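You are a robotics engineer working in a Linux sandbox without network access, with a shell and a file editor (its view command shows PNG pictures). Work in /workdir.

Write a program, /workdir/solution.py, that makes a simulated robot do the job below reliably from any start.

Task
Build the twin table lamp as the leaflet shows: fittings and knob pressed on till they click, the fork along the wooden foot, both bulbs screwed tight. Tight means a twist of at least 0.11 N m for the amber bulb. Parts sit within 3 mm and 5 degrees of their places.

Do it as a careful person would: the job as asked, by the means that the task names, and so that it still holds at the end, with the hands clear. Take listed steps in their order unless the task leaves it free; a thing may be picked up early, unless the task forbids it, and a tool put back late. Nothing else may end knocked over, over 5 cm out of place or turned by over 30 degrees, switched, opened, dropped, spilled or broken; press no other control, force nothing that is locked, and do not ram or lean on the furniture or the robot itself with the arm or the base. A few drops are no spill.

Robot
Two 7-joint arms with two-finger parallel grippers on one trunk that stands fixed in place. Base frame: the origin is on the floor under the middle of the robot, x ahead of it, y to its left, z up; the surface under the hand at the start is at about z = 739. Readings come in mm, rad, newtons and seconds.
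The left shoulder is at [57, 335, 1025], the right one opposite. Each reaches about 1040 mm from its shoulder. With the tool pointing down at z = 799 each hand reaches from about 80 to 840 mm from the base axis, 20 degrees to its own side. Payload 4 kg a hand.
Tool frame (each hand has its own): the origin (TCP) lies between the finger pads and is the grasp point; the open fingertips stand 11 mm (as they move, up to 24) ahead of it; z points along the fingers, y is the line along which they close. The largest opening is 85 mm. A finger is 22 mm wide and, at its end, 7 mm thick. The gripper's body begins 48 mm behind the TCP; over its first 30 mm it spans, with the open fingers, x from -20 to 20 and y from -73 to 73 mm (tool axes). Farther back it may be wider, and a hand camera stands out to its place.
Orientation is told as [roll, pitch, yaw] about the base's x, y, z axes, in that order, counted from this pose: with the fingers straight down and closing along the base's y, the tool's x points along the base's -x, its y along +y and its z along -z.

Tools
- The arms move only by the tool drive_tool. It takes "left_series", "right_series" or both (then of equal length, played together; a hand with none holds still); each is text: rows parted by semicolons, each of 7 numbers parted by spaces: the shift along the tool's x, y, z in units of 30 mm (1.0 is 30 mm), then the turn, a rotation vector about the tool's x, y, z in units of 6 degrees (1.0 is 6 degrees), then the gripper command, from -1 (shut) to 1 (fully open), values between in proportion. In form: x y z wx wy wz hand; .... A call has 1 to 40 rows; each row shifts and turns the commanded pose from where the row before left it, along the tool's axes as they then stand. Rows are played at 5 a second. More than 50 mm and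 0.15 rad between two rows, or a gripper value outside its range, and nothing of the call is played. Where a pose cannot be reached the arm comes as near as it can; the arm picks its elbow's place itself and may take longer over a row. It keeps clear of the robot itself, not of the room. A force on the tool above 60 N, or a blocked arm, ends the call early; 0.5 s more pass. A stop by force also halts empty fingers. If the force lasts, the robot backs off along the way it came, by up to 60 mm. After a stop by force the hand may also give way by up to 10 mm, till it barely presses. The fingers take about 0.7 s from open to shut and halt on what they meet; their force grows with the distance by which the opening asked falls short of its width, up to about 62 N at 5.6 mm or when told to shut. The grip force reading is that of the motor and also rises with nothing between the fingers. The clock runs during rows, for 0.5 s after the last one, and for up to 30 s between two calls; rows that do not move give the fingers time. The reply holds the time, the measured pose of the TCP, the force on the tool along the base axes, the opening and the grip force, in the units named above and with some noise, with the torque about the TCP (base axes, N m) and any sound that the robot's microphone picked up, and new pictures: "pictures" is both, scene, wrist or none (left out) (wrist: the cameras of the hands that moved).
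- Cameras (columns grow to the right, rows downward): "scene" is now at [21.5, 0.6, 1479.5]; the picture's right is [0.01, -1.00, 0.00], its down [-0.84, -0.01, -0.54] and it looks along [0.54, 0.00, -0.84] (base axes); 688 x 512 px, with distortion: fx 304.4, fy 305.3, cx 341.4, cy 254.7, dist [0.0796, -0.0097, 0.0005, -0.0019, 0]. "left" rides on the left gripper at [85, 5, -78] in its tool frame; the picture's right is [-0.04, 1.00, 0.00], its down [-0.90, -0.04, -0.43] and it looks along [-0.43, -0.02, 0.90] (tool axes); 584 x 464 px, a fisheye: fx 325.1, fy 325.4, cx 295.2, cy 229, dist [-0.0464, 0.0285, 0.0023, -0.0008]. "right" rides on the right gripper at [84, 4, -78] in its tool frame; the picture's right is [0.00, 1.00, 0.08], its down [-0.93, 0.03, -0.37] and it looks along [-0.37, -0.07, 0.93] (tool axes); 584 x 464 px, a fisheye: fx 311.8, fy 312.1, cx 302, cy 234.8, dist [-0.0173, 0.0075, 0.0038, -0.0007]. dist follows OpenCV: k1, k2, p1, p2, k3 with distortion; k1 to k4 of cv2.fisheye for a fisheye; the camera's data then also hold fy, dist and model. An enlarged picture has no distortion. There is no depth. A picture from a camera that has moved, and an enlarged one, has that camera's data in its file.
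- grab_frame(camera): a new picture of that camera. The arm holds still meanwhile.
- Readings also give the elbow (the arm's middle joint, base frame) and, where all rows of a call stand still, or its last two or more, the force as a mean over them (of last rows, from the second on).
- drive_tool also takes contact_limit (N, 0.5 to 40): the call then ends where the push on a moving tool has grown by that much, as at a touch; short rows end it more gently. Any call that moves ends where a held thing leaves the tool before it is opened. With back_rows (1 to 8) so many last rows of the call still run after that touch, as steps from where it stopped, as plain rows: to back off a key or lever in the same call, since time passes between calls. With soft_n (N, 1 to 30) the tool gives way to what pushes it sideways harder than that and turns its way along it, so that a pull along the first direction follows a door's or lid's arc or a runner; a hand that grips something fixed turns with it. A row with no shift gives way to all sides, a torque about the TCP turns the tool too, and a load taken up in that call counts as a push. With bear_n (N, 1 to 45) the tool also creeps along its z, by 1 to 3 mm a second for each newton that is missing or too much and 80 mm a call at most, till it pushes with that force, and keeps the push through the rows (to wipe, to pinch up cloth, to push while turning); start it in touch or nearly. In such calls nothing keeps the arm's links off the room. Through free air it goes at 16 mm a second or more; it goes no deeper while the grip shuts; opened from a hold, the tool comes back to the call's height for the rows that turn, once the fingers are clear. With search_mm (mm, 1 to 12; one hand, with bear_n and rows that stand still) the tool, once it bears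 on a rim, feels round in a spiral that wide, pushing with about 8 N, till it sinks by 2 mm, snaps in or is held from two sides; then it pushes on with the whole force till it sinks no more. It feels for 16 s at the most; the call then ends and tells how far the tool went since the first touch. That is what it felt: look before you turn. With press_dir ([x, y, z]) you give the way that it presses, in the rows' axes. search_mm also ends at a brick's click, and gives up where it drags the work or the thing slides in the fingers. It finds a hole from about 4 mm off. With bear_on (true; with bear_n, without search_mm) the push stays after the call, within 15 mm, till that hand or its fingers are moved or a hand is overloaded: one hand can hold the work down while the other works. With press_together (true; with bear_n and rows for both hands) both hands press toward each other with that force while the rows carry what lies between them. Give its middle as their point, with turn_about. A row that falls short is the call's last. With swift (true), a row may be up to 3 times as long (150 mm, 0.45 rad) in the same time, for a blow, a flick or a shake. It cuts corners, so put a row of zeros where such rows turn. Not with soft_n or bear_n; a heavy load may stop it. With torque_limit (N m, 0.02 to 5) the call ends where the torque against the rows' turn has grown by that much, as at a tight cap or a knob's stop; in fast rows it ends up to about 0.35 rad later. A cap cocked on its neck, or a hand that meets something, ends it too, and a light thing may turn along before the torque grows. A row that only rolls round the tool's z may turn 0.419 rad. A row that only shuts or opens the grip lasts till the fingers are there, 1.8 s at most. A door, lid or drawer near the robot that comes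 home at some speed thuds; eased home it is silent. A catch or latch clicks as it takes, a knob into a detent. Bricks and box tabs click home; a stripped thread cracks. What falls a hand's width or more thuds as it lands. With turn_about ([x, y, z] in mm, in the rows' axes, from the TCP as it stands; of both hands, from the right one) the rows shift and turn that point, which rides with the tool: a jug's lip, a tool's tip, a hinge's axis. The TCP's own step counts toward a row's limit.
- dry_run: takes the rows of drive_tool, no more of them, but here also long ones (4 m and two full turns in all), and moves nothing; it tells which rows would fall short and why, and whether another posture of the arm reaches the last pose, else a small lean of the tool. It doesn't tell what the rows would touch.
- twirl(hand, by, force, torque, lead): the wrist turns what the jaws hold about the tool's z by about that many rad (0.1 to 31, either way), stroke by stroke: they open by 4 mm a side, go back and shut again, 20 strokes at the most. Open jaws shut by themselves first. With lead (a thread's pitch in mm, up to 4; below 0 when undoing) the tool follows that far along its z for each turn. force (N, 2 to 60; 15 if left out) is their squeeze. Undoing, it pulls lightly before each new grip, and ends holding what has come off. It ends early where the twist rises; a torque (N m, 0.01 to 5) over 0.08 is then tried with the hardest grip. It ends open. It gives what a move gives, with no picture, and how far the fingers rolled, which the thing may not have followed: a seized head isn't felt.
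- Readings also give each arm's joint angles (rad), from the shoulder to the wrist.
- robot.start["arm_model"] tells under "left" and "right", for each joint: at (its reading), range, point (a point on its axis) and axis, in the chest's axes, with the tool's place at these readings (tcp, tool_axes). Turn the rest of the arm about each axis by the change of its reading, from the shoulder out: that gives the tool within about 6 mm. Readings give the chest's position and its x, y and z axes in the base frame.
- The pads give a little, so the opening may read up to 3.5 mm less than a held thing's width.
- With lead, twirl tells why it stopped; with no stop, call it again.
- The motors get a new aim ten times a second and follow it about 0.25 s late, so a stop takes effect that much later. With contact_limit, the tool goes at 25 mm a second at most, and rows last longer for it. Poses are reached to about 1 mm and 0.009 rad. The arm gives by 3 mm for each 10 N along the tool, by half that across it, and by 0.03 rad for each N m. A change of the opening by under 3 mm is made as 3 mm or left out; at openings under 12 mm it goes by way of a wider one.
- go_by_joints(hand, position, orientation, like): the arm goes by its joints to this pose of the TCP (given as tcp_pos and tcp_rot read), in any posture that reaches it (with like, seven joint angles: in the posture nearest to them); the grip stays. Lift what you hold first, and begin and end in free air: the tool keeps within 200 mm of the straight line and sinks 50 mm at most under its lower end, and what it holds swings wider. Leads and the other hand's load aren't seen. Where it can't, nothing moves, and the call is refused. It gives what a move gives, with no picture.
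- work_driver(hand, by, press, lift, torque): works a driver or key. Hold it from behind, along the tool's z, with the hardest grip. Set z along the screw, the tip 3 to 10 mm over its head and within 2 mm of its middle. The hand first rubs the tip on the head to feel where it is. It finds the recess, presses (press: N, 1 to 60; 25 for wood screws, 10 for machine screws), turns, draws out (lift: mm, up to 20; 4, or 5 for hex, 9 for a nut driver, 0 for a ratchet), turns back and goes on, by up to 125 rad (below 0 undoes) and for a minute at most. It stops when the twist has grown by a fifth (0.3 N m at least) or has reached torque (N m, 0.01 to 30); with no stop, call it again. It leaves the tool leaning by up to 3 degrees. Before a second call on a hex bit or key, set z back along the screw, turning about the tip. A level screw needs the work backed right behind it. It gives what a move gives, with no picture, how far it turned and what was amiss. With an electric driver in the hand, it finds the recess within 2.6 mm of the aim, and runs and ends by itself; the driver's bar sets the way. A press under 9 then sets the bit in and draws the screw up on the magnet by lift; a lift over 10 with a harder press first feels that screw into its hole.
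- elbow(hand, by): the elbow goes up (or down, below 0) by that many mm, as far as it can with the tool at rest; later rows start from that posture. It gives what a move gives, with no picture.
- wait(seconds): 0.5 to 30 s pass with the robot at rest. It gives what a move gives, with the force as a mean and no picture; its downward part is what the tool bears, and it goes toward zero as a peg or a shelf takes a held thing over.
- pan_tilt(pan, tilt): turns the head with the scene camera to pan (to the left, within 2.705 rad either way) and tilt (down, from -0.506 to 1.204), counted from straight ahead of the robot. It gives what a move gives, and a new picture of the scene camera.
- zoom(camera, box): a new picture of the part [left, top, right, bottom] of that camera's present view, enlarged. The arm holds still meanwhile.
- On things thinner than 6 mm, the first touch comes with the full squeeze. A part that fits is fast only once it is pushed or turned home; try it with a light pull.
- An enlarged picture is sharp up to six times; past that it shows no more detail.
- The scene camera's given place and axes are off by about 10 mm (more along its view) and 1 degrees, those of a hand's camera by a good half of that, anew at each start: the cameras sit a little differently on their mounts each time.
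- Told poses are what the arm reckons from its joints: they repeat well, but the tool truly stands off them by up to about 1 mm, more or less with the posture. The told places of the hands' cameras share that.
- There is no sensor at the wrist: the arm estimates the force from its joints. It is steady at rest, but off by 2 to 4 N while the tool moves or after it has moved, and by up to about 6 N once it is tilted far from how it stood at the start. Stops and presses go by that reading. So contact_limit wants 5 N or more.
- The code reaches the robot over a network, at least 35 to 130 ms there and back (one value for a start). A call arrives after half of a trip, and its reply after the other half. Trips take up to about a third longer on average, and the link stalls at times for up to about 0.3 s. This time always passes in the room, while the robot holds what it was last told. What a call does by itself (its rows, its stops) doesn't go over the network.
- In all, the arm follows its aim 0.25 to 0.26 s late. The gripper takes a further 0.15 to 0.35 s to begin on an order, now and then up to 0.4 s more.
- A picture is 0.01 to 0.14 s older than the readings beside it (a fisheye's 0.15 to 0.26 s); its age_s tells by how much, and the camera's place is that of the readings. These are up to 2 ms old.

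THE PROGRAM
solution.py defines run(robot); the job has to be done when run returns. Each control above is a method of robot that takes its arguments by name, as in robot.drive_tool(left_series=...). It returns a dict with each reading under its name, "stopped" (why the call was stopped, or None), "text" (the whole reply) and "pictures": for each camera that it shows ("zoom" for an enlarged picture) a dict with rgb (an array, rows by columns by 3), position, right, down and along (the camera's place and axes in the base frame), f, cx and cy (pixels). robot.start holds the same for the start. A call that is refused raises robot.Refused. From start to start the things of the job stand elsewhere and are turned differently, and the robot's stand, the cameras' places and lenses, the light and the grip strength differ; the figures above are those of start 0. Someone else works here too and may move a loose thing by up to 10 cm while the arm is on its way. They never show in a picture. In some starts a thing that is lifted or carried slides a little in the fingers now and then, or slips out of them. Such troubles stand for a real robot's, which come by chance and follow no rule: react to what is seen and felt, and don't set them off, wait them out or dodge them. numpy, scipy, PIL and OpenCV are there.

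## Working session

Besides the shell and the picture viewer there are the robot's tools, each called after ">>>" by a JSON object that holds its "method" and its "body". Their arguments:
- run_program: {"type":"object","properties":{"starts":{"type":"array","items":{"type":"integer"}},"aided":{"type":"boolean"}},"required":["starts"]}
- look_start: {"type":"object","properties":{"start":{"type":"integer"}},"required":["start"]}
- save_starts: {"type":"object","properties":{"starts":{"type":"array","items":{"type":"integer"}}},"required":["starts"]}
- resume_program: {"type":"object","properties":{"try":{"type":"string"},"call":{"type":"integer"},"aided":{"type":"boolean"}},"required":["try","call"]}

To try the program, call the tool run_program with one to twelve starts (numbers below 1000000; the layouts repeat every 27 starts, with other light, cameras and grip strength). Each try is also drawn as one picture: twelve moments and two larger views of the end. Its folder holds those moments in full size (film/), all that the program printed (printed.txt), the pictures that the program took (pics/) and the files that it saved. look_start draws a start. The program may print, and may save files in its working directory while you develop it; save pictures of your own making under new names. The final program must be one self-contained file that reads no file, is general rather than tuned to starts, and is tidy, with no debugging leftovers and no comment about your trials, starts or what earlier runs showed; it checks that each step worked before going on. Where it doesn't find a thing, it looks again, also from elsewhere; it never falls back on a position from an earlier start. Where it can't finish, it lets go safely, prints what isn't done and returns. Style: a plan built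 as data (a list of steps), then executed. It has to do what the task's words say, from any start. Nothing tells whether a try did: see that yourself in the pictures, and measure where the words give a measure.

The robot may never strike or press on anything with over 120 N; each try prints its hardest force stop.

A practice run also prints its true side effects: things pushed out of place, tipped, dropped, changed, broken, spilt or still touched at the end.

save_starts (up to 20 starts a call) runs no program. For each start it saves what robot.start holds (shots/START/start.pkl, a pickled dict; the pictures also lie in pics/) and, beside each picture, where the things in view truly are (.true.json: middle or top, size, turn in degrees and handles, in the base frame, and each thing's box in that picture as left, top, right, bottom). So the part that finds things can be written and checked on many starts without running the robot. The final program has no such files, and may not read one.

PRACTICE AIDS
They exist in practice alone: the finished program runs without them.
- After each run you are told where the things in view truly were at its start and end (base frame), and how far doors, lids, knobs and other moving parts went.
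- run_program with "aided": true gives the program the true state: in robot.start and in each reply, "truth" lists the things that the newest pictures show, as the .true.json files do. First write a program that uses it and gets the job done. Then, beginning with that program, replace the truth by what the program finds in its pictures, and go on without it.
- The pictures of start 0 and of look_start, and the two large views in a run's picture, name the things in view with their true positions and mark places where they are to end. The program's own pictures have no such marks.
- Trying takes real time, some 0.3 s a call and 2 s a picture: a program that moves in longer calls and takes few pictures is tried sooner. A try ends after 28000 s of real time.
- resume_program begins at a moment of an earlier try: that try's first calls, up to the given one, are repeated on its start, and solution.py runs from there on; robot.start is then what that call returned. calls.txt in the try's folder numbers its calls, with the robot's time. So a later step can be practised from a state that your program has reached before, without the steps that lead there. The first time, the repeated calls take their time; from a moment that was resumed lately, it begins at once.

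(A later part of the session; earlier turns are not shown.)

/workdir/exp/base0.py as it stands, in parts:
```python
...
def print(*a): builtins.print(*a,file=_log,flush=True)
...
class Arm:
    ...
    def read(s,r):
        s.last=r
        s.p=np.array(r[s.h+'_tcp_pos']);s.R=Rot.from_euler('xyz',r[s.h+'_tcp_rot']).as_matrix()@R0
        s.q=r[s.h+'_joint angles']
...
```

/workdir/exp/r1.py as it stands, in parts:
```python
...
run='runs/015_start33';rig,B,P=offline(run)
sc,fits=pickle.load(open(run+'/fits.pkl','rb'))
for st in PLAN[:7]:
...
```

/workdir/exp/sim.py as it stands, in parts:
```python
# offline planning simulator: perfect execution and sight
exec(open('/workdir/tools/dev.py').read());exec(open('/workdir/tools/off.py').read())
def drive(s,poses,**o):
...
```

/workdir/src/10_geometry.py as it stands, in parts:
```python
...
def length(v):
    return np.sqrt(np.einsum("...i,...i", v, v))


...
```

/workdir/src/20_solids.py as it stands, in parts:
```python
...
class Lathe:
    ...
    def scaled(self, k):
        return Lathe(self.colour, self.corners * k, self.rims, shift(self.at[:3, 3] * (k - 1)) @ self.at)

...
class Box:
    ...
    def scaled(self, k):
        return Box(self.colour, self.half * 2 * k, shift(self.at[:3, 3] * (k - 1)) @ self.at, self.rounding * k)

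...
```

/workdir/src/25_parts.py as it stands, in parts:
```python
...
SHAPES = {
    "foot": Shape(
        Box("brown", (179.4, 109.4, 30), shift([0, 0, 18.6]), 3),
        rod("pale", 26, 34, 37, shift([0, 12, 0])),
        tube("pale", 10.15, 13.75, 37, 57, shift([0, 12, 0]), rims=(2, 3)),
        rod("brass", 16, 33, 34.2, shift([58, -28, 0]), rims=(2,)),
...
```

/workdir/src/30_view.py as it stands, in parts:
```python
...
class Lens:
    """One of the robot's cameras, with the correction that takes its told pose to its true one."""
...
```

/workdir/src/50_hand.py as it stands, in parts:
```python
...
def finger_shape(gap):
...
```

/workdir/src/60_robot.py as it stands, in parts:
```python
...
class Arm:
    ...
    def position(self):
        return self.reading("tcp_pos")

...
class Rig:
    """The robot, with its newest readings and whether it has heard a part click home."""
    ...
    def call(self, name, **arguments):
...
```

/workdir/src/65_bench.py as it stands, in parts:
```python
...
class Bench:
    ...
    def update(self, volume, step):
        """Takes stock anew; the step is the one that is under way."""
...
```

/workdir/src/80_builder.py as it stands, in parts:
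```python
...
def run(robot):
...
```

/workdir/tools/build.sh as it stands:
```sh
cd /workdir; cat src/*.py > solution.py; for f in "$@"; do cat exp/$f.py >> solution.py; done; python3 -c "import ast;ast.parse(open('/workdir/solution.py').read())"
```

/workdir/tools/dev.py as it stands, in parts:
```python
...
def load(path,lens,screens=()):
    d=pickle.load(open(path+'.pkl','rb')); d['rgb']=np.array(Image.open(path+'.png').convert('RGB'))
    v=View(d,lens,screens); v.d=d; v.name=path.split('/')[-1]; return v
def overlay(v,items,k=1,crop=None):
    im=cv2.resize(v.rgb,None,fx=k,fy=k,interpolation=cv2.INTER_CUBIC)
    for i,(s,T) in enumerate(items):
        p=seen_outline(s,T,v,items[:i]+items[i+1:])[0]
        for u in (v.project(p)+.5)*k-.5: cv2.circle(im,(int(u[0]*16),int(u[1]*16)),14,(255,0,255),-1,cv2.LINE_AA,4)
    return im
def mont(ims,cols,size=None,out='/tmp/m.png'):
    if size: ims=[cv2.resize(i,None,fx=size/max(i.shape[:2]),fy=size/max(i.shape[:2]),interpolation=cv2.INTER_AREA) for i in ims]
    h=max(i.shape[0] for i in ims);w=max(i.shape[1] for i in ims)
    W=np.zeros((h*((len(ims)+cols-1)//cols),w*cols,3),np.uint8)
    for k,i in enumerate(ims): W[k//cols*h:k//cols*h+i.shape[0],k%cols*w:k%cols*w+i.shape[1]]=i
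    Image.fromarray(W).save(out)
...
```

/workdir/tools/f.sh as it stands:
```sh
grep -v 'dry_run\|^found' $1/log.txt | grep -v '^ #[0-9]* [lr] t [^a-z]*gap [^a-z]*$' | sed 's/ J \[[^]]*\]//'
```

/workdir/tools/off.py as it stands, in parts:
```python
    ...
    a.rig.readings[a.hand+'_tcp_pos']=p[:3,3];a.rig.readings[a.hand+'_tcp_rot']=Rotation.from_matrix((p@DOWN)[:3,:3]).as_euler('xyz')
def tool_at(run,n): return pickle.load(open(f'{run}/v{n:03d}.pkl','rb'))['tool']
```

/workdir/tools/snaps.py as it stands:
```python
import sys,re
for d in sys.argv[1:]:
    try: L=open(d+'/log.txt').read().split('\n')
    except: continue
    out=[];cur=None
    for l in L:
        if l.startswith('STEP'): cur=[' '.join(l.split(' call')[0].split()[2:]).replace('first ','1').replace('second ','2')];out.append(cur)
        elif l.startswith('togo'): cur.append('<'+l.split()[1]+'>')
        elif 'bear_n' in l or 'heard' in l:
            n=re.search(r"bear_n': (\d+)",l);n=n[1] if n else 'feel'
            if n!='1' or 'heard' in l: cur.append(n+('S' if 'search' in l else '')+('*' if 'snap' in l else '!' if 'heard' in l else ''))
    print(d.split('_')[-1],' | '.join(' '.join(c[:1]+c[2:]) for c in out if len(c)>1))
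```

```bash
cd /workdir && for k in 33 29 30 32 35 36; do echo == $k $(grep '^bench' runs/020_start$k/log.txt); grep 'sight_load shade' runs/020_start$k/log.txt | head -7 | cut -c22-90; done; cat > tools/ov.py <<'EOF'
# overlay of logged fits: ov.py RUN N N ...
exec(open('/workdir/tools/dev.py').read())
ims=[]
for a in sys.argv[1:]:
    if not a.isdigit(): run=a;scale,F=pickle.load(open(run+'/fits.pkl','rb'));continue
    n=int(a);who,kind,vs,g,pose,m=[f for f in F if f[2] and f[2][-1]==n][-1]
    L=Lens();v=load(f'{run}/v{n:03d}',L);L.fix=v.d['fix'];v.screens=[(finger_shape(round(v.d['gap'])),v.d['tool'])]
    im=overlay(v,[(SHAPES[kind].scaled(scale),pose)] if kind in SHAPES else []);cv2.putText(im,f'{run[-2:]} {n} {who} {m:.2f}',(5,20),0,.6,(255,255,0),2);ims.append(im)
mont(ims,min(len(ims),3),584 if len(ims)<3 else 500)
EOF
python tools/ov.py runs/020_start33 338 344 430
```

```text
== 33 bench [597.9 16.3 740.3] 0.927
[338] d [0.4 1.2 -1.1] rot [0.2 -0. -0. ] m 0.60
[341] d [0.6 -0.3 -0.3] rot [0.1 0.1 -0. ] m 0.80
[344] d [-0.1 0.3 -0.1] rot [0. -0. 0.] m 0.68
[355] d [0.2 0.1 -0. ] rot [0.1 -0.1 0. ] m 0.84
[424] d [0.3 -0.1 1.4] rot [0. -0.4 0. ] m 0.69
[427] d [-0.4 -0.1 0.1] rot [0.1 0. -0. ] m 0.69
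[430] d [-0.2 -0.1 0. ] rot [0.1 0. -0. ] m 0.71
== 29 bench [598.3 6.9 732.5] 0.95
[366] d [-0.2 0.2 -0.4] rot [0.1 -0.3 -0. ] m 0.71
[369] d [-0. 0.1 0.1] rot [-0. -0. 0.] m 0.83
[372] d [0.3 -0.2 0.3] rot [0.1 0. -0. ] m 0.68
[388] d [0.3 0.2 0.8] rot [0.3 -0.6 0. ] m 0.82
[392] d [-0.6 0.2 -0.3] rot [0.2 -0.1 0. ] m 0.75
[395] d [0. -0.3 -0. ] rot [0.1 0.1 -0. ] m 0.78
== 30 bench [585.2 84.4 738.4] 0.951
[439] d [0. 0. 0.2] rot [-0. -0.2 -0. ] m 0.51
[439] d [-0. 0. 0.3] rot [-0.1 -0.2 -0. ] m 0.51
[442] d [0. -0. -0.2] rot [-0. 0. 0.] m 0.60
[445] d [0.2 -0. 0.2] rot [-0. -0. -0.] m 0.51
[445] d [0.2 -0. 0.2] rot [-0. -0. 0.] m 0.51
[461] d [-0.2 0.5 -0.1] rot [-0.1 -0.2 0. ] m 0.51
[461] d [-0.3 0.5 -0. ] rot [-0.1 -0.2 0. ] m 0.50
== 32 bench [530.7 33.1 736.1] 0.945
[343] d [0. 0.6 0.1] rot [0.1 -0. -0. ] m 0.71
[346] d [-0.2 -0.5 -0.3] rot [-0. -0.2 -0. ] m 0.73
[349] d [-0.3 0.1 0.2] rot [0. -0. -0.] m 0.75
[365] d [0. 1.4 0. ] rot [0.1 -0.3 -0. ] m 0.64
[368] d [-0. -0.1 0. ] rot [0. -0.1 -0. ] m 0.70
[371] d [0.2 0.1 -0.3] rot [0. 0.1 -0. ] m 0.73
== 35 bench [576.8 50.8 741.3] 0.973
[333] d [0.4 1.6 0.2] rot [0.2 -0.4 -0. ] m 0.53
[333] d [0.4 1.6 0.1] rot [0.2 -0.4 -0. ] m 0.52
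[336] d [-0.3 -0.4 -0.3] rot [0.1 -0.1 -0. ] m 0.62
[339] d [0.3 0.1 -0.1] rot [0. 0.1 -0. ] m 0.56
[355] d [0.1 0.4 -0.3] rot [-0. -0.2 -0. ] m 0.67
[358] d [0.1 -0.1 -0.2] rot [0. 0. 0.] m 0.69
[361] d [0.1 -0.1 -0.1] rot [0. -0. -0.] m 0.72
== 36 bench [565. 56.4 740.9] 0.948
[582] d [-0.1 -0. 0.7] rot [0.2 -0.2 -0. ] m 0.73
[585] d [-0.1 -0.1 0.3] rot [0.1 0.2 -0. ] m 0.65
[588] d [0. 0. -0.1] rot [0.1 0. -0. ] m 0.69
[604] d [0. 0.9 0.3] rot [0. -0.2 -0. ] m 0.72
[607] d [-0.1 0.3 0.3] rot [0.1 0.1 -0. ] m 0.78
[610] d [-0.2 -0.5 -0.1] rot [0. 0. -0.] m 0.70
```

View /tmp/m.png

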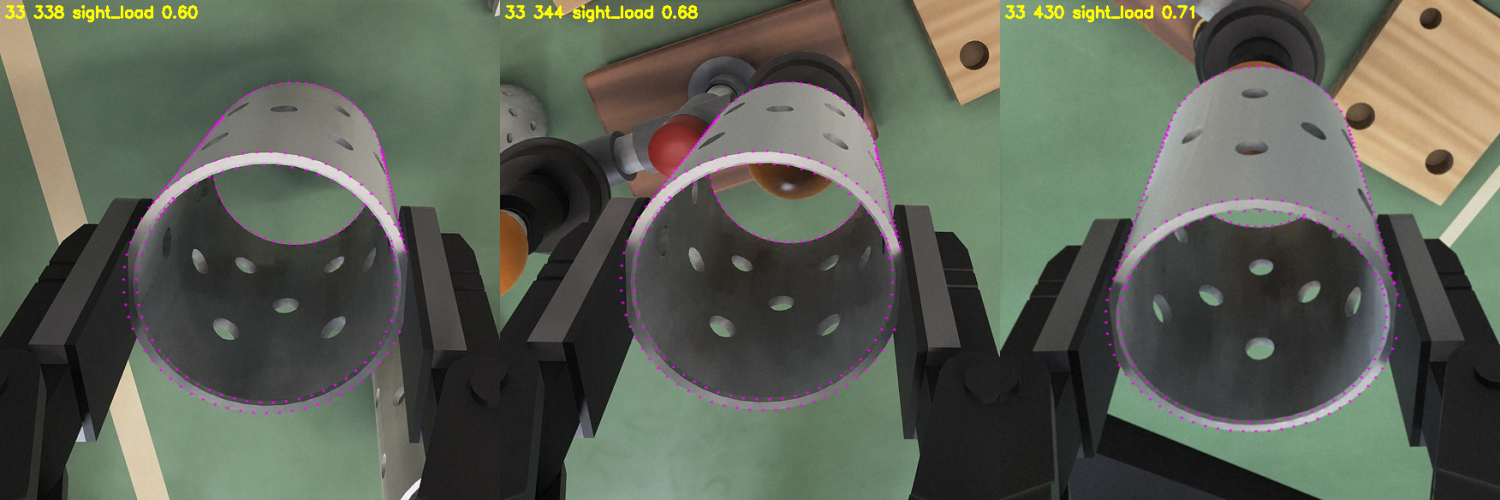

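```bash
cd /workdir && cat > tools/g.sh <<'EOF'
sh tools/f.sh $1 | sed "s/'hand': //;s/, 'force': 10//;s/, 'lead': 2.8//;s/the twist at the wrist rose to the torque asked for/TW/g;s/'contact_limit'/cl/;s/, 'stopped: TW'//;s/stopped in row //"
EOF
sh tools/g.sh runs/020_start30 | grep -B9 -A1 TROUBLE | cut -c1-190; echo; sh tools/g.sh runs/020_start36 | sed -n '/STEP screw_in first/,/STEP set_on first/p' | grep -v 'sight_load\|fit fit\|sight_seat\|sight bulb' | cut -c1-190
```

```text
togo 8.5 side [0.2 0.2]
fit check_seat bulb [325] d [2.7 -0.9 8.1] rot [-0. 0.4 -0. ] m 0.82
fit sight holder [329] d [-0.9 0.2 0. ] rot [0. 0. 0.] m 0.80
 #331 l {cl: 8} t 753.7 [585.1 144.5 971.6] F [1.1 1.4 0.3] gap 52.5 
 #332 twirl l {'left', 'by': 15.5, 'torque': 0.06} t 818.4 [586.1 145. 966. ] F [1.6 0.9 0.8] gap 48.9 ['fingers rolled: 15.499', 'strokes: 6']
 #333 twirl l {'left', 'by': 0.4, 'torque': 0.16} t 831.1 [586.3 144.7 966.2] F [0.4 2.8 0.4] gap 48.9 ['fingers rolled: 0.401', 'strokes: 1']
fit follow ? [338] d [-0.1 0.3 0. ] rot [0. 0. -0.] m 0.82
fit follow ? [338] d [-0.3 -0.3 0. ] rot [0. 0. -0.1] m 0.76
fit sight holder [342] d [-5.1 -0.2 0.1] rot [0. 0. 0.] m 0.31
TROUBLE the holder is not where it was
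fit fit foot [374, 395] d [0.2 -0.3 0. ] rot [0. 0. -0.3] m 0.74

STEP screw_in first bulb call 238 cpu 68
way 95 left cost 5.9 width 34 lean 15 -56 [682.8 -54.8 771.9] [512.9 49.6 960.6]
 #245 l {cl: 8} t 472.3 [682.5 -53.6 772.7] F [0.1 0.6 -0.2] gap 45.6 
togo 19.4 side [0.1 0.6]
 #258 l {cl: 6} t 491.0 [513. 51.2 969.3] F [-1. 3.6 -0.9] gap 34.0 7 (left hand): TOUCH 
togo 9.0 side [0.4 -0.1]
fit check_seat bulb [261] d [-2. -2.4 8. ] rot [1.1 -0.9 -0. ] m 0.84
fit sight holder [265] d [-1.7 -1.2 0. ] rot [0. 0. 0.] m 0.80
 #267 l {cl: 8} t 508.8 [504.9 36.6 972.1] F [0. -0.1 2.6] gap 52.0 
 #268 twirl l {'left', 'by': 15.5, 'torque': 0.06} t 573.3 [506.2 37.9 967.6] F [-0.3 -0.4 0.5] gap 49.2 ['fingers rolled: 15.499', 'strokes: 6']
 #269 twirl l {'left', 'by': 0.4, 'torque': 0.16} t 579.1 [505.8 37.5 967. ] F [0.2 0.7 0.8] gap 49.2 ['fingers rolled: 0.401', 'strokes: 1']
fit follow ? [274] d [-1.6 -1.1 0. ] rot [0. 0. 0.2] m 0.71
fit follow ? [274] d [-0.3 -0.9 0. ] rot [0. 0. 0.3] m 0.78
fit sight holder [278] d [-2.3 3.1 0.3] rot [0. 0. 0.] m 0.61
fit sight holder [280] d [1.5 -2. 0.2] rot [0. 0. 0.] m 0.56
 #281 r {cl: 8} t 608.8 [513.7 27.6 929.6] F [3.3 0.7 0.2] gap 38.9 
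fit sight holder [285] d [-0.6 -0.1 -0. ] rot [0. 0. 0.] m 0.72
 #287 l {cl: 8} t 619.4 [505.1 37.5 962.9] F [-0.1 -0.4 1.4] gap 52.0 
 #288 twirl l {'left', 'by': 0.4, 'torque': 0.16} t 625.2 [505.7 38.2 965.9] F [-0.6 0.3 1.7] gap 48.8 ['fingers rolled: 0.401', 'strokes: 1']
fit follow ? [295] d [-0.1 -0.2 0. ] rot [0. 0. 0.] m 0.68
fit follow ? [295] d [-0.3 -1. 0. ] rot [0. 0. 0.] m 0.79
TROUBLE the first bulb does not get tight
fit follow ? [327, 340] d [0.3 0.3 0. ] rot [0. 0. 0.1] m 0.71
fit update bulb [327, 350] d [0.1 0.1 0.9] rot [-0.2 -0. -0. ] m 0.89
fit sight holder [354] d [-0.4 -0.1 0. ] rot [0. 0. 0.] m 0.79
 #356 l {cl: 8} t 771.5 [505.8 37.8 964.6] F [-1.1 0.5 1.8] gap 52.4 
 #357 twirl l {'left', 'by': 0.4, 'torque': 0.16} t 777.3 [505.5 37.7 964.6] F [-1.5 0.4 0.7] gap 48.8 ['fingers rolled: 0.401', 'strokes: 1']
fit follow ? [361] d [-0.3 -0.2 0. ] rot [0. 0. -0.] m 0.69
fit follow ? [361] d [-0.2 -1. 0. ] rot [0. 0. 0.] m 0.78
fit sight holder [365] d [-2.5 3.3 0.3] rot [0. 0. 0.] m 0.57
fit sight holder [367] d [0.2 -0.5 -0.1] rot [0. 0. 0.] m 0.75
 #368 r {cl: 8} t 802.7 [510.9 30.1 930.5] F [2.5 1.4 0. ] gap 39.1 
fit sight holder [373] d [-0.2 0.4 0. ] rot [0. 0. 0.] m 0.70
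 #375 l {cl: 8} t 813.8 [505.2 38.7 963.2] F [0. 0.6 2.3] gap 52.4 
 #376 twirl l {'left', 'by': 0.4, 'torque': 0.16} t 826.8 [505.1 38.4 966.2] F [0. -0.5 2.3] gap 48.8 TW ['fingers rolled: 0.227', 'strokes: 2']
fit follow ? [383] d [1.8 0.2 0. ] rot [0. 0. 0.1] m 0.60
fit follow ? [383] d [-2. -1.4 0. ] rot [0. 0. -0.] m 0.81
STEP screw_in second bulb call 383 cpu 98
way 9 right cost 27.1 width 34 lean 37 -48 [714.1 -245. 769.4] [612.7 53.5 962.1]
 #390 r {cl: 8} t 863.8 [715.3 -245.2 770.2] F [2.2 1.1 1.1] gap 42.0 
togo 18.9 side [0.1 0.3]
 #402 r {cl: 6} t 879.4 [610.3 57.2 970.5] F [0.7 0.3 1.9] gap 34.8 9 (right hand): TOUCH 
togo 7.4 side [0.3 0.2]
fit check_seat bulb [405] d [0.1 0.3 7.9] rot [0.3 0.5 0. ] m 0.93
fit sight holder [410] d [-0.2 0.2 0. ] rot [0. 0. 0.] m 0.80
 #412 l {cl: 8} t 900.2 [622.4 50.8 970.5] F [-0.4 0.6 0.9] gap 52.0 
 #413 twirl l {'left', 'by': 15.5, 'torque': 0.06} t 964.2 [623.4 50.2 965.1] F [0.5 -0.7 1.3] gap 48.8 ['fingers rolled: 15.499', 'strokes: 6']
 #414 twirl l {'left', 'by': 0.4, 'torque': 0.16} t 977.0 [623.8 50. 965.5] F [-0.8 1.1 -0.1] gap 48.8 ['fingers rolled: 0.401', 'strokes: 1']
fit follow ? [419] d [-1.7 -0.4 0. ] rot [0. 0. -0.4] m 0.72
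fit follow ? [419] d [-0.3 -1. 0. ] rot [0. 0. -0.3] m 0.79
fit sight holder [423] d [3.2 -2.6 0. ] rot [0. 0. 0.] m 0.35
TROUBLE the holder is not where it was
fit follow ? [455, 468] d [0.3 0.1 0. ] rot [0. 0. -0.1] m 0.69
fit update bulb [476, 468] d [2. 2.5 1.1] rot [0.6 -0.6 0. ] m 0.86
fit sight holder [482] d [1.6 1. 0. ] rot [0. 0. 0.] m 0.77
 #484 l {cl: 8} t 1125.2 [622.7 49.4 965.2] F [0.1 0.7 1.1] gap 52.4 
 #485 twirl l {'left', 'by': 0.4, 'torque': 0.16} t 1131.3 [622.1 49.6 965. ] F [0.4 0.4 2.1] gap 48.8 ['fingers rolled: 0.401', 'strokes: 1']
fit follow ? [489] d [-0.6 -0.6 0. ] rot [0. 0. -0.] m 0.72
fit follow ? [489] d [-0.4 -1. 0. ] rot [0. 0. -0.] m 0.80
fit sight holder [493] d [-0.4 -4.8 -0.3] rot [-0. -0. -0.] m 0.38
TROUBLE the holder is not where it was
fit follow ? [536, 540] d [-0.1 0.3 0. ] rot [0. 0. 0.4] m 0.66
fit update bulb [536, 502] d [2.8 3.1 2.9] rot [1.3 -0. -0. ] m 0.54
fit sight holder [544] d [1.8 0.4 0. ] rot [0. 0. -0.] m 0.73
 #546 l {cl: 8} t 1264.4 [622.5 48.8 965.7] F [0.9 -0.3 1.7] gap 52.0 
 #547 twirl l {'left', 'by': 0.4, 'torque': 0.16} t 1270.2 [623.4 48.7 966.1] F [-0.9 0.9 1.3] gap 48.8 ['fingers rolled: 0.401', 'strokes: 1']
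fit follow ? [551] d [0.3 -0.2 0. ] rot [0. 0. -0.2] m 0.72
fit follow ? [551] d [-0.4 -0.9 0. ] rot [0. 0. 0.3] m 0.79
fit sight holder [555] d [1.5 1.8 0.3] rot [0. -0. -0.] m 0.49
fit sight holder [557] d [0. -0.5 0.1] rot [0. -0. -0.] m 0.53
 #558 r {cl: 8} t 1295.8 [627.7 36.1 929.6] F [2.1 1. -0.2] gap 39.1 
fit sight holder [562] d [1.2 0.7 0. ] rot [0. 0. -0.] m 0.64
 #564 l {cl: 8} t 1306.0 [622.6 48.7 966.9] F [-0.8 1.3 4.6] gap 52.4 
 #565 twirl l {'left', 'by': 0.4, 'torque': 0.16} t 1319.0 [623.1 49.6 966.6] F [-0.1 0.1 0.7] gap 48.8 TW ['fingers rolled: 0.227', 'strokes: 2']
fit follow ? [572] d [-0.7 -0.2 0. ] rot [0. 0. -0.] m 0.72
fit follow ? [572] d [-0.3 -0.9 0. ] rot [0. 0. -0.] m 0.79
STEP set_on first shade call 572 cpu 136
```

```bash
cd /workdir && python tools/snaps.py runs/020_start* runs/019_start2[78] | sed 's/<[^>]*> *//g' | cut -c1-230; for k in 29 30 32 35; do echo == $k; sh tools/g.sh runs/020_start$k | grep 'twirl' | cut -c1-190 | sed 's/ F \[[^]]*\]//'; done; cat runs/016_start27/printed.txt runs/017_start33/printed.txt runs/018_start33/printed.txt | cut -c1-260
```

```text
start29 knob 14 22* | stem 20 14 22 25 35 45 45* | fork 14 22 25 35* | cap 14* | 1holder 20 14 22 25 35* | 2holder 14 22 25 35* | 1bulb | 2bulb | 1shade | 2shade 
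start30 knob 14* | stem 20 14 22* | fork 14 22 25 35* | cap 20* | 1holder 14 22* | 2holder 14 22 25 35* | 1bulb | 2bulb | 1shade | 2shade 
start32 knob 14* | stem 14 22* | fork feel* | cap 14 22 25 35* | 1holder 14* | 2holder 14* | 1bulb | 2bulb | 1shade | 2shade 
start33 knob 14 22 25 35* | stem 20 14 22 25 35* | fork 14* | cap 20* | 1holder 20 14 22 25 35* | 2holder 20 14 22 25 35* | 1bulb | 2bulb | 1shade 9 9S | 2shade 9 9S 9 9S 9 9S 9 9S 9 9S 9 9S 9 9S 9 9S 9 9S 9 9S 9 9S 9 9S 9 9S 9 9S
start35 knob 14 22 25 35 45* | stem 14 22 25 35* | fork 20* | cap 14* | 1holder 14 22 25 35* | 2holder 14 22 25 35* | 1bulb | 2bulb | 1shade | 2shade 
start36 knob 14* | stem 14 22 25 35* | fork 14 22 25* | cap 14 22* | 1holder 14 22* | 2holder 14 22 25* | 1bulb | 2bulb | 1shade | 2shade 
start27 knob 14* | stem 20 14 22 25 35* | fork 14 22* | cap 20* | 1holder 14* | 2holder 14* | 1bulb | 2bulb | 1shade | 2shade 
start28 knob 14 22 25 35 45* | stem 14 22 25* | fork 14* | cap 14 22 25* | 1holder 14 22 25 35* | 2holder 20 14 22 25 35 45* | 1bulb | 2bulb | 1shade | 2shade 
== 29
 #303 twirl r {'right', 'by': 15.5, 'torque': 0.06} t 651.3 [612.9 -50. 956.7] gap 48.7 TW ['fingers rolled: 12.758', 'strokes: 7']
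 #304 twirl r {'right', 'by': 0.4, 'torque': 0.16} t 664.6 [612.9 -50. 956.8] gap 48.7 TW ['fingers rolled: 0.227', 'strokes: 2']
 #351 twirl l {'left', 'by': 15.5, 'torque': 0.06} t 837.4 [565.8 67.1 955.3] gap 48.7 TW ['fingers rolled: 12.758', 'strokes: 7']
 #352 twirl l {'left', 'by': 0.4, 'torque': 0.16} t 851.0 [565.9 67.3 955.4] gap 48.7 TW ['fingers rolled: 0.227', 'strokes: 2']
== 30
 #261 twirl l {'left', 'by': 15.5, 'torque': 0.06} t 562.4 [606.7 29.4 965. ] gap 49.7 ['fingers rolled: 15.499', 'strokes: 6']
 #262 twirl l {'left', 'by': 0.4, 'torque': 0.16} t 575.2 [606.6 29.1 965.2] gap 48.9 ['fingers rolled: 0.401', 'strokes: 1']
 #281 twirl r {'right', 'by': 0.4, 'torque': 0.16} t 633.3 [606.7 28.9 962.2] gap 48.9 TW ['fingers rolled: 0.122', 'strokes: 2']
 #332 twirl l {'left', 'by': 15.5, 'torque': 0.06} t 818.4 [586.1 145. 966. ] gap 48.9 ['fingers rolled: 15.499', 'strokes: 6']
 #333 twirl l {'left', 'by': 0.4, 'torque': 0.16} t 831.1 [586.3 144.7 966.2] gap 48.9 ['fingers rolled: 0.401', 'strokes: 1']
 #404 twirl l {'left', 'by': 0.4, 'torque': 0.16} t 992.1 [585.6 144.5 963. ] gap 49.1 ['fingers rolled: 0.401', 'strokes: 1']
 #422 twirl l {'left', 'by': 0.4, 'torque': 0.16} t 1044.1 [585.9 144.8 963.5] gap 49.9 TW ['fingers rolled: 0.122', 'strokes: 2']
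== 32
 #247 twirl l {'left', 'by': 15.5, 'torque': 0.06} t 518.8 [523.3 93.8 960.6] gap 50.0 TW ['fingers rolled: 12.915', 'strokes: 7']
 #248 twirl l {'left', 'by': 0.4, 'torque': 0.16} t 525.1 [523.7 93.8 960.6] gap 50.0 ['fingers rolled: 0.401', 'strokes: 1']
 #268 twirl r {'right', 'by': 0.4, 'torque': 0.16} t 575.9 [522.6 92.4 960.9] gap 50.0 TW ['fingers rolled: 0.035', 'strokes: 2']
 #306 twirl r {'right', 'by': 15.5, 'torque': 0.06} t 727.1 [512.1 -23.7 960. ] gap 50.4 TW ['fingers rolled: 12.915', 'strokes: 7']
 #307 twirl r {'right', 'by': 0.4, 'torque': 0.16} t 733.2 [512.4 -23.9 960.2] gap 50.4 ['fingers rolled: 0.401', 'strokes: 1']
 #325 twirl l {'left', 'by': 0.4, 'torque': 0.16} t 780.6 [512.7 -23.9 960.1] gap 50.0 TW ['fingers rolled: 0.035', 'strokes: 2']
== 35
 #283 twirl r {'right', 'by': 15.5, 'torque': 0.06} t 603.6 [589.3 -9.8 971.7] gap 50.9 TW ['fingers rolled: 13.963', 'strokes: 7']
 #284 twirl r {'right', 'by': 0.4, 'torque': 0.16} t 617.2 [589.3 -9.8 971.9] gap 51.1 TW ['fingers rolled: 0.227', 'strokes: 2']
 #318 twirl l {'left', 'by': 15.5, 'torque': 0.06} t 753.5 [588.7 110.9 970.5] gap 50.9 TW ['fingers rolled: 14.015', 'strokes: 7']
 #319 twirl l {'left', 'by': 0.4, 'torque': 0.16} t 766.8 [588.6 110.8 970.7] gap 50.9 TW ['fingers rolled: 0.227', 'strokes: 2']
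{'name': 'amber bulb', 'centre': [384.0, 125.0, 939.0], 'size': [34.0, 34.0, 54.0], 'yaw': 111.0, 'tilt': 2, 'foot_top_z': [911.0, 967.0]}
[('p foot', 766.0, None), ('e fork', 862.0, None), ('holder', 904.0, None), ('r bulb', 939.0, None)] [-0.328  0.623 -1.468  1.67   0.62   1.433  2.059]
free [ 0.05 -0.01  0.24] [ 0.021  0.37  -0.716  1.806  0.26   1.072 -0.049]
free [ 0.05  0.31 -0.07]
free [-0.05  0.04  0.16]
free [-0.15  0.02  0.01]
shut [-0.19  0.04 -0.01] 33.1 53.1 [('p foot', 766.0, None), ('e fork', 862.0, None), ('holder', 904.0, None), ('r bulb', 939.0, None)]
0.01 [-0.14  0.01  0.16] [ 0.5 -0.1 -2.7] 2.056 [('p foot', 766.0, None), ('e fork', 862.0, None), ('holder', 904.0, None), ('r bulb', 939.0, None)]
0.01 [-0.22  0.05  0.26] [ 0.7  0.1 -2.2] 2.044 [('p foot', 766.0, None), ('e fork', 862.0, None), ('holder', 904.0, None), ('r bulb', 939.0, None)]
0.02 [-0.07 -0.08  0.31] [ 0.3 -0.1 -2.1] 2.025 [('p foot', 766.0, None), ('e fork', 862.0, None), ('holder', 904.0, None), ('r bulb', 939.0, None)]
0.02 [-0.14 -0.02  0.16] [ 0.6 -0.4 -2.5] 2.004 [('p foot', 766.0, None), ('e fork', 862.0, None), ('holder', 904.0, None), ('r bulb', 939.0, None)]
0.05 [0.08 0.01 0.09] [ 0.6  0.  -3.1] 1.956 [('p foot', 766.0, None), ('e fork', 862.0, None), ('holder', 904.0, None), ('r bulb', 939.0, None)]
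0.1 [ 0.07 -0.08  0.15] [ 0.5 -0.8 -2.7] 1.852 [('p foot', 766.0, None), ('e fork', 862.0, None), ('holder', 904.0, None), ('r bulb', 939.0, None)]
0.1 [ 0.23 -0.03  0.01] [ 0.1 -1.3 -2.5] 1.758 [('p foot', 766.0, None), ('e fork', 862.0, None), ('holder', 904.0, None), ('r bulb', 939.0, None)]
0.3 [ 0.02 -0.06  0.21] [ 0.4  0.2 -0.5] 1.457 [('p foot', 766.0, None), ('e fork', 862.0, None), ('holder', 904.0, None), ('r bulb', 939.0, None)]
0.3 [-0.1  -0.11  0.17] [-0.2 -0.6 -0.8] 1.155 [('p foot', 766.0, None), ('e fork', 862.0, None), ('holder', 904.0, None), ('r bulb', 939.0, None)]
0.5 [ 0.04 -0.11 -0.16] [-0.3 -0.6 -0.4] 0.653 [('p foot', 766.0, None), ('e fork', 862.0, None), ('holder', 904.0, None), ('r bulb', 939.0, None)]
lim 0.05 [-0.08 -0.1  -0.14] -0.014 stopped in row 3 (left hand): the torque grew by the amount 
lim 0.08 [-0.15 -0.09  0.01] -0.029 stopped in row 3 (left hand): the torque grew by the amount 
lim 0.1 [ 0.08 -0.33 -0.04] -0.058 stopped in row 4 (left hand): the torque grew by the amount 
lim 0.12 [ 0.01 -0.17  0.09] -0.075 stopped in row 5 (left hand): the torque grew by the amount 
lim 0.14 [ 0.03 -0.24  0.14] -0.023 stopped in row 3 (left hand): the torque grew by the amount 
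lim 0.17 [-0.01 -0.03  0.03] -0.248 
lim 0.2 [ 0.01 -0.05  0.11] -0.115 stopped in row 7 (left hand): the torque grew by the amount 
[('p foot', 766.0, None), ('e fork', 862.0, None), ('holder', 904.0, None), ('r bulb', 939.0, None)]
[-0.02 -0.02  0.1 ] [('p foot', 766.0, None), ('e fork', 862.0, None), ('holder', 904.0, None), ('r bulb', 939.0, None)]
[{'name': 'wooden lamp foot', 'centre': [623.0, 17.0, 767.0], 'size': [168.0, 103.0, 53.0], 'yaw': -117.0, 'tilt': 0, 'foot_top_z': [741.0, 794.0]}]
[('foot', 767.0, -91.0), ('fork', 863.0, 89.0), ('lder', 905.0, 164.0), ('bulb', 945.0, -63.0)]
[17, 10, 0.06, 2.8] 749.9 13.247 7 the twist at the wrist rose to the torque asked for [('foot', 767.0, -91.0), ('fork', 863.0, 89.0), ('lder', 905.0, 164.0), ('bulb', 940.0, -108.0)]
[0.1, 10, 0.16, 0.1] 755.3 0.105 1 None [('foot', 767.0, -91.0), ('fork', 863.0, 89.0), ('lder', 905.0, 164.0), ('bulb', 940.0, -114.0)]
[0.2, 10, 0.16, 0.1] 768.5 0.017 2 the twist at the wrist rose to the torque asked for [('foot', 767.0, -97.0), ('fork', 863.0, 83.0), ('lder', 905.0, 158.0), ('bulb', 940.0, -125.0)]
[0.2, 60, 0.16, 0.1] 782.8 0.017 2 the twist at the wrist rose to the torque asked for [('foot', 767.0, -101.0), ('fork', 863.0, 79.0), ('lder', 905.0, 150.0), ('bulb', 940.0, -132.0)]
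[0.4, 10, 0.13, 0.1] 795.6 0.017 2 the twist at the wrist rose to the torque asked for [('foot', 767.0, -104.0), ('fork', 863.0, 76.0), ('lder', 905.0, 144.0), ('bulb', 940.0, -141.0)]
lim 0.16 0.01 -0.03 True [('foot', 767.0, -105.0), ('fork', 863.0, 75.0), ('lder', 905.0, 143.0), ('bulb', 940.0, -142.0)]
lim 0.16 0.07 -0.019 True [('foot', 767.0, -106.0), ('fork', 863.0, 74.0), ('lder', 905.0, 142.0), ('bulb', 940.0, -144.0)]
[0.05, 0.03, 0.04, 0.02, 0.04, 0.01]
[0.0, 0.02, 0.01, -0.01, 0.01, 0.01]
```

```bash
cd /workdir && cat > exp/e11.py <<'EOF'


import pickle
np.set_printoptions(precision=3,suppress=True,linewidth=200)
def run(robot):
    s=pickle.load(open('/workdir/shots/0/start.pkl','rb'))
    robot.start.update({k:s[k] for k in ('arm_model','pictures','chest position','chest axes') if k not in robot.start or k=='pictures'})
    rig=Rig(robot);A=rig.arms[0];P=A.position;steady=abs(rig.arms[1].position[1])<300
    def tr():
        r=robot.grab_frame(camera='left')
        return [(t['name'][-4:],t['centre'][2],t['yaw']) for t in r['truth'] if length(np.array(t['centre'])[:2]-P[:2])<12 or 'fork' in t['name']]
    print(tr())
    L=[(.4,10,.16),(.4,25,.16),(1.5,25,.16),(1.5,25,.2),(1.5,25,.25),(1.5,25,.3),(1.5,25,.4),(1.5,25,.5),(1.5,60,.7)] if steady else [(12.566,10,.06),(1,10,.06),(1,10,.06),(1,25,.06),(1,25,.04),(1,25,.09),(1,60,.12),(1,25,.16)]
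    for by,f,t in L:
        r=rig.call('twirl',hand=A.hand,by=by,force=f,torque=t,lead=2.8);print(by,f,t,'|',r['time'],r['left_tcp_pos'][2],r['fingers rolled'],r['strokes'],(r['stopped'] or '')[-22:],re.findall('heard.*',r['text']),tr())
EOF
sh tools/build.sh e11
```

```text
(no output)
```

>>> {"method": "resume_program", "body": {"try": "020_start36", "call": 267, "aided": true}}

```text
start 36: the program ran to its end; ended at 679 s after 17 calls; force stops 0; side effects: none; picture: runs/021_start36/film.png
truly, at the start (base frame, mm): wooden lamp foot middle [565.0, 57.0, 767.0], turned -175.0 degrees; drilled pipe shade middle [611.0, 296.0, 773.0], turned -39.0 degrees; drilled pipe shade middle [728.0, 161.0, 773.0], turned 149.0 degrees; black dimmer knob middle [698.0, 15.0, 749.0], turned -74.0 degrees; white stem pipe middle [650.0, 144.0, 778.0], turned -95.0 degrees; grey pipe fork middle [805.0, 44.0, 791.0], turned -86.0 degrees; red end cap middle [701.0, 267.0, 750.0], turned 171.0 degrees; black lamp holder middle [525.0, -89.0, 763.0], turned 170.0 degrees; amber bulb middle [685.0, -69.0, 754.0], turned -82.0 degrees; black lamp holder middle [592.0, -179.0, 763.0], turned -132.0 degrees; amber bulb middle [703.0, -232.0, 754.0], turned 180.0 degrees; four-hole block middle [692.0, -153.0, 750.0], turned -91.0 degrees; blue gland nut middle [580.0, 371.0, 764.0], turned -90.0 degrees; white cable gland middle [630.0, 370.0, 760.0], turned -90.0 degrees; cream lamp holder middle [573.0, 443.0, 759.0], turned -108.0 degrees; drilled parts block middle [630.0, 370.0, 751.0], turned -90.0 degrees
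truly, at the end (base frame, mm): wooden lamp foot middle [564.0, 56.0, 767.0], turned -175.0 degrees; drilled pipe shade middle [611.0, 296.0, 773.0], turned -39.0 degrees; drilled pipe shade middle [728.0, 161.0, 773.0], turned 149.0 degrees; black dimmer knob middle [506.0, 77.0, 782.0], turned -74.0 degrees; white stem pipe middle [565.0, 44.0, 813.0], turned -109.0 degrees; grey pipe fork middle [565.0, 44.0, 865.0], turned -174.0 degrees; red end cap middle [565.0, 44.0, 890.0], turned 140.0 degrees; black lamp holder middle [506.0, 39.0, 907.0], turned 96.0 degrees; amber bulb middle [505.0, 38.0, 942.0], turned 86.0 degrees; black lamp holder middle [623.0, 50.0, 907.0], turned -116.0 degrees; amber bulb middle [703.0, -232.0, 754.0], turned 180.0 degrees; four-hole block middle [692.0, -153.0, 750.0], turned -91.0 degrees; peg block middle [804.0, 44.0, 759.0], turned -86.0 degrees; blue gland nut middle [580.0, 371.0, 764.0], turned -90.0 degrees; white cable gland middle [630.0, 370.0, 760.0], turned -90.0 degrees; drilled parts block middle [630.0, 370.0, 751.0], turned -90.0 degrees
[('fork', 865.0, -174.0), ('lder', 907.0, -175.0), ('bulb', 949.0, 61.0)]
12.566 10 0.06 | 560.4 969.5 12.566 5  [] [('fork', 865.0, -174.0), ('lder', 907.0, -175.0), ('bulb', 944.0, 61.0)]
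1 10 0.06 | 574.1 968.9 0.995 1  [] [('fork', 865.0, -174.0), ('lder', 907.0, -175.0), ('bulb', 944.0, 4.0)]
1 10 0.06 | 587.9 969.0 0.995 1  [] [('fork', 865.0, -174.0), ('lder', 907.0, -175.0), ('bulb', 943.0, -54.0)]
1 25 0.06 | 602.2 969.0 0.995 1  [] [('fork', 865.0, -174.0), ('lder', 907.0, -175.0), ('bulb', 943.0, -111.0)]
1 25 0.04 | 625.2 969.3 0.698 2 o the torque asked for [] [('fork', 865.0, -174.0), ('lder', 907.0, -175.0), ('bulb', 942.0, -168.0)]
1 25 0.09 | 638.3 969.5 0.035 2 o the torque asked for [] [('fork', 865.0, -174.0), ('lder', 907.0, -177.0), ('bulb', 942.0, -179.0)]
1 60 0.12 | 663.0 969.7 0.349 2 o the torque asked for [] [('fork', 865.0, -174.0), ('lder', 907.0, 149.0), ('bulb', 942.0, 143.0)]
1 25 0.16 | 679.2 970.7 0.995 1  [] [('fork', 865.0, -174.0), ('lder', 907.0, 96.0), ('bulb', 942.0, 86.0)]
```

>>> {"method": "resume_program", "body": {"try": "020_start36", "call": 287, "aided": true}}

```text
start 36: the program ran to its end; ended at 733 s after 19 calls; force stops 0; side effects: tl holder0 is still touched; picture: runs/022_start36/film.png
truly, at the start (base frame, mm): wooden lamp foot middle [565.0, 57.0, 767.0], turned -175.0 degrees; drilled pipe shade middle [611.0, 296.0, 773.0], turned -39.0 degrees; drilled pipe shade middle [728.0, 161.0, 773.0], turned 149.0 degrees; black dimmer knob middle [698.0, 15.0, 749.0], turned -74.0 degrees; white stem pipe middle [650.0, 144.0, 778.0], turned -95.0 degrees; grey pipe fork middle [805.0, 44.0, 791.0], turned -86.0 degrees; red end cap middle [701.0, 267.0, 750.0], turned 171.0 degrees; black lamp holder middle [525.0, -89.0, 763.0], turned 170.0 degrees; amber bulb middle [685.0, -69.0, 754.0], turned -82.0 degrees; black lamp holder middle [592.0, -179.0, 763.0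], turned -132.0 degrees; amber bulb middle [703.0, -232.0, 754.0], turned 180.0 degrees; four-hole block middle [692.0, -153.0, 750.0], turned -91.0 degrees; blue gland nut middle [580.0, 371.0, 764.0], turned -90.0 degrees; white cable gland middle [630.0, 370.0, 760.0], turned -90.0 degrees; cream lamp holder middle [573.0, 443.0, 759.0], turned -108.0 degrees; drilled parts block middle [630.0, 370.0, 751.0], turned -90.0 degrees
truly, at the end (base frame, mm): wooden lamp foot middle [564.0, 55.0, 767.0], turned -174.0 degrees; drilled pipe shade middle [611.0, 296.0, 773.0], turned -39.0 degrees; drilled pipe shade middle [728.0, 161.0, 773.0], turned 149.0 degrees; black dimmer knob middle [506.0, 77.0, 782.0], turned -74.0 degrees; white stem pipe middle [565.0, 44.0, 813.0], turned -108.0 degrees; grey pipe fork middle [565.0, 44.0, 865.0], turned -174.0 degrees; red end cap middle [565.0, 44.0, 890.0], turned 140.0 degrees; black lamp holder middle [506.0, 38.0, 907.0], turned -179.0 degrees; amber bulb middle [506.0, 38.0, 942.0], turned 168.0 degrees; black lamp holder middle [623.0, 50.0, 907.0], turned -115.0 degrees; amber bulb middle [703.0, -232.0, 754.0], turned 180.0 degrees; four-hole block middle [692.0, -153.0, 750.0], turned -91.0 degrees; blue gland nut middle [580.0, 371.0, 764.0], turned -90.0 degrees; white cable gland middle [630.0, 370.0, 760.0], turned -90.0 degrees; drilled parts block middle [630.0, 370.0, 751.0], turned -90.0 degrees; opal bulb middle [682.0, 370.0, 771.0], turned -90.0 degrees
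[('fork', 865.0, -175.0), ('lder', 907.0, -175.0), ('bulb', 943.0, -130.0)]
0.4 10 0.16 | 625.6 965.6 0.401 1  [] [('fork', 865.0, -175.0), ('lder', 907.0, -175.0), ('bulb', 943.0, -153.0)]
0.4 25 0.16 | 640.0 965.9 0.157 2 o the torque asked for [] [('fork', 865.0, -175.0), ('lder', 907.0, -175.0), ('bulb', 942.0, -177.0)]
1.5 25 0.16 | 653.5 966.3 0.035 2 o the torque asked for [] [('fork', 865.0, -175.0), ('lder', 907.0, -175.0), ('bulb', 942.0, 175.0)]
1.5 25 0.2 | 666.7 967.1 0.035 2 o the torque asked for [] [('fork', 865.0, -174.0), ('lder', 907.0, -176.0), ('bulb', 942.0, 171.0)]
1.5 25 0.25 | 679.5 967.9 0.0 2 o the torque asked for [] [('fork', 865.0, -174.0), ('lder', 907.0, -176.0), ('bulb', 942.0, 171.0)]
1.5 25 0.3 | 692.8 968.4 0.0 2 o the torque asked for [] [('fork', 865.0, -174.0), ('lder', 907.0, -176.0), ('bulb', 942.0, 171.0)]
1.5 25 0.4 | 705.9 968.8 0.017 2 o the torque asked for [] [('fork', 865.0, -174.0), ('lder', 907.0, -177.0), ('bulb', 942.0, 170.0)]
1.5 25 0.5 | 718.8 969.4 0.017 2 o the torque asked for [] [('fork', 865.0, -174.0), ('lder', 907.0, -177.0), ('bulb', 942.0, 170.0)]
1.5 60 0.7 | 732.9 970.1 0.017 2 o the torque asked for [] [('fork', 865.0, -174.0), ('lder', 907.0, -179.0), ('bulb', 942.0, 168.0)]
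```

```bash
cd /workdir
python tools/ov.py runs/020_start30 342 runs/020_start36 423 493 555 278 280
```

```text
(no output)
```

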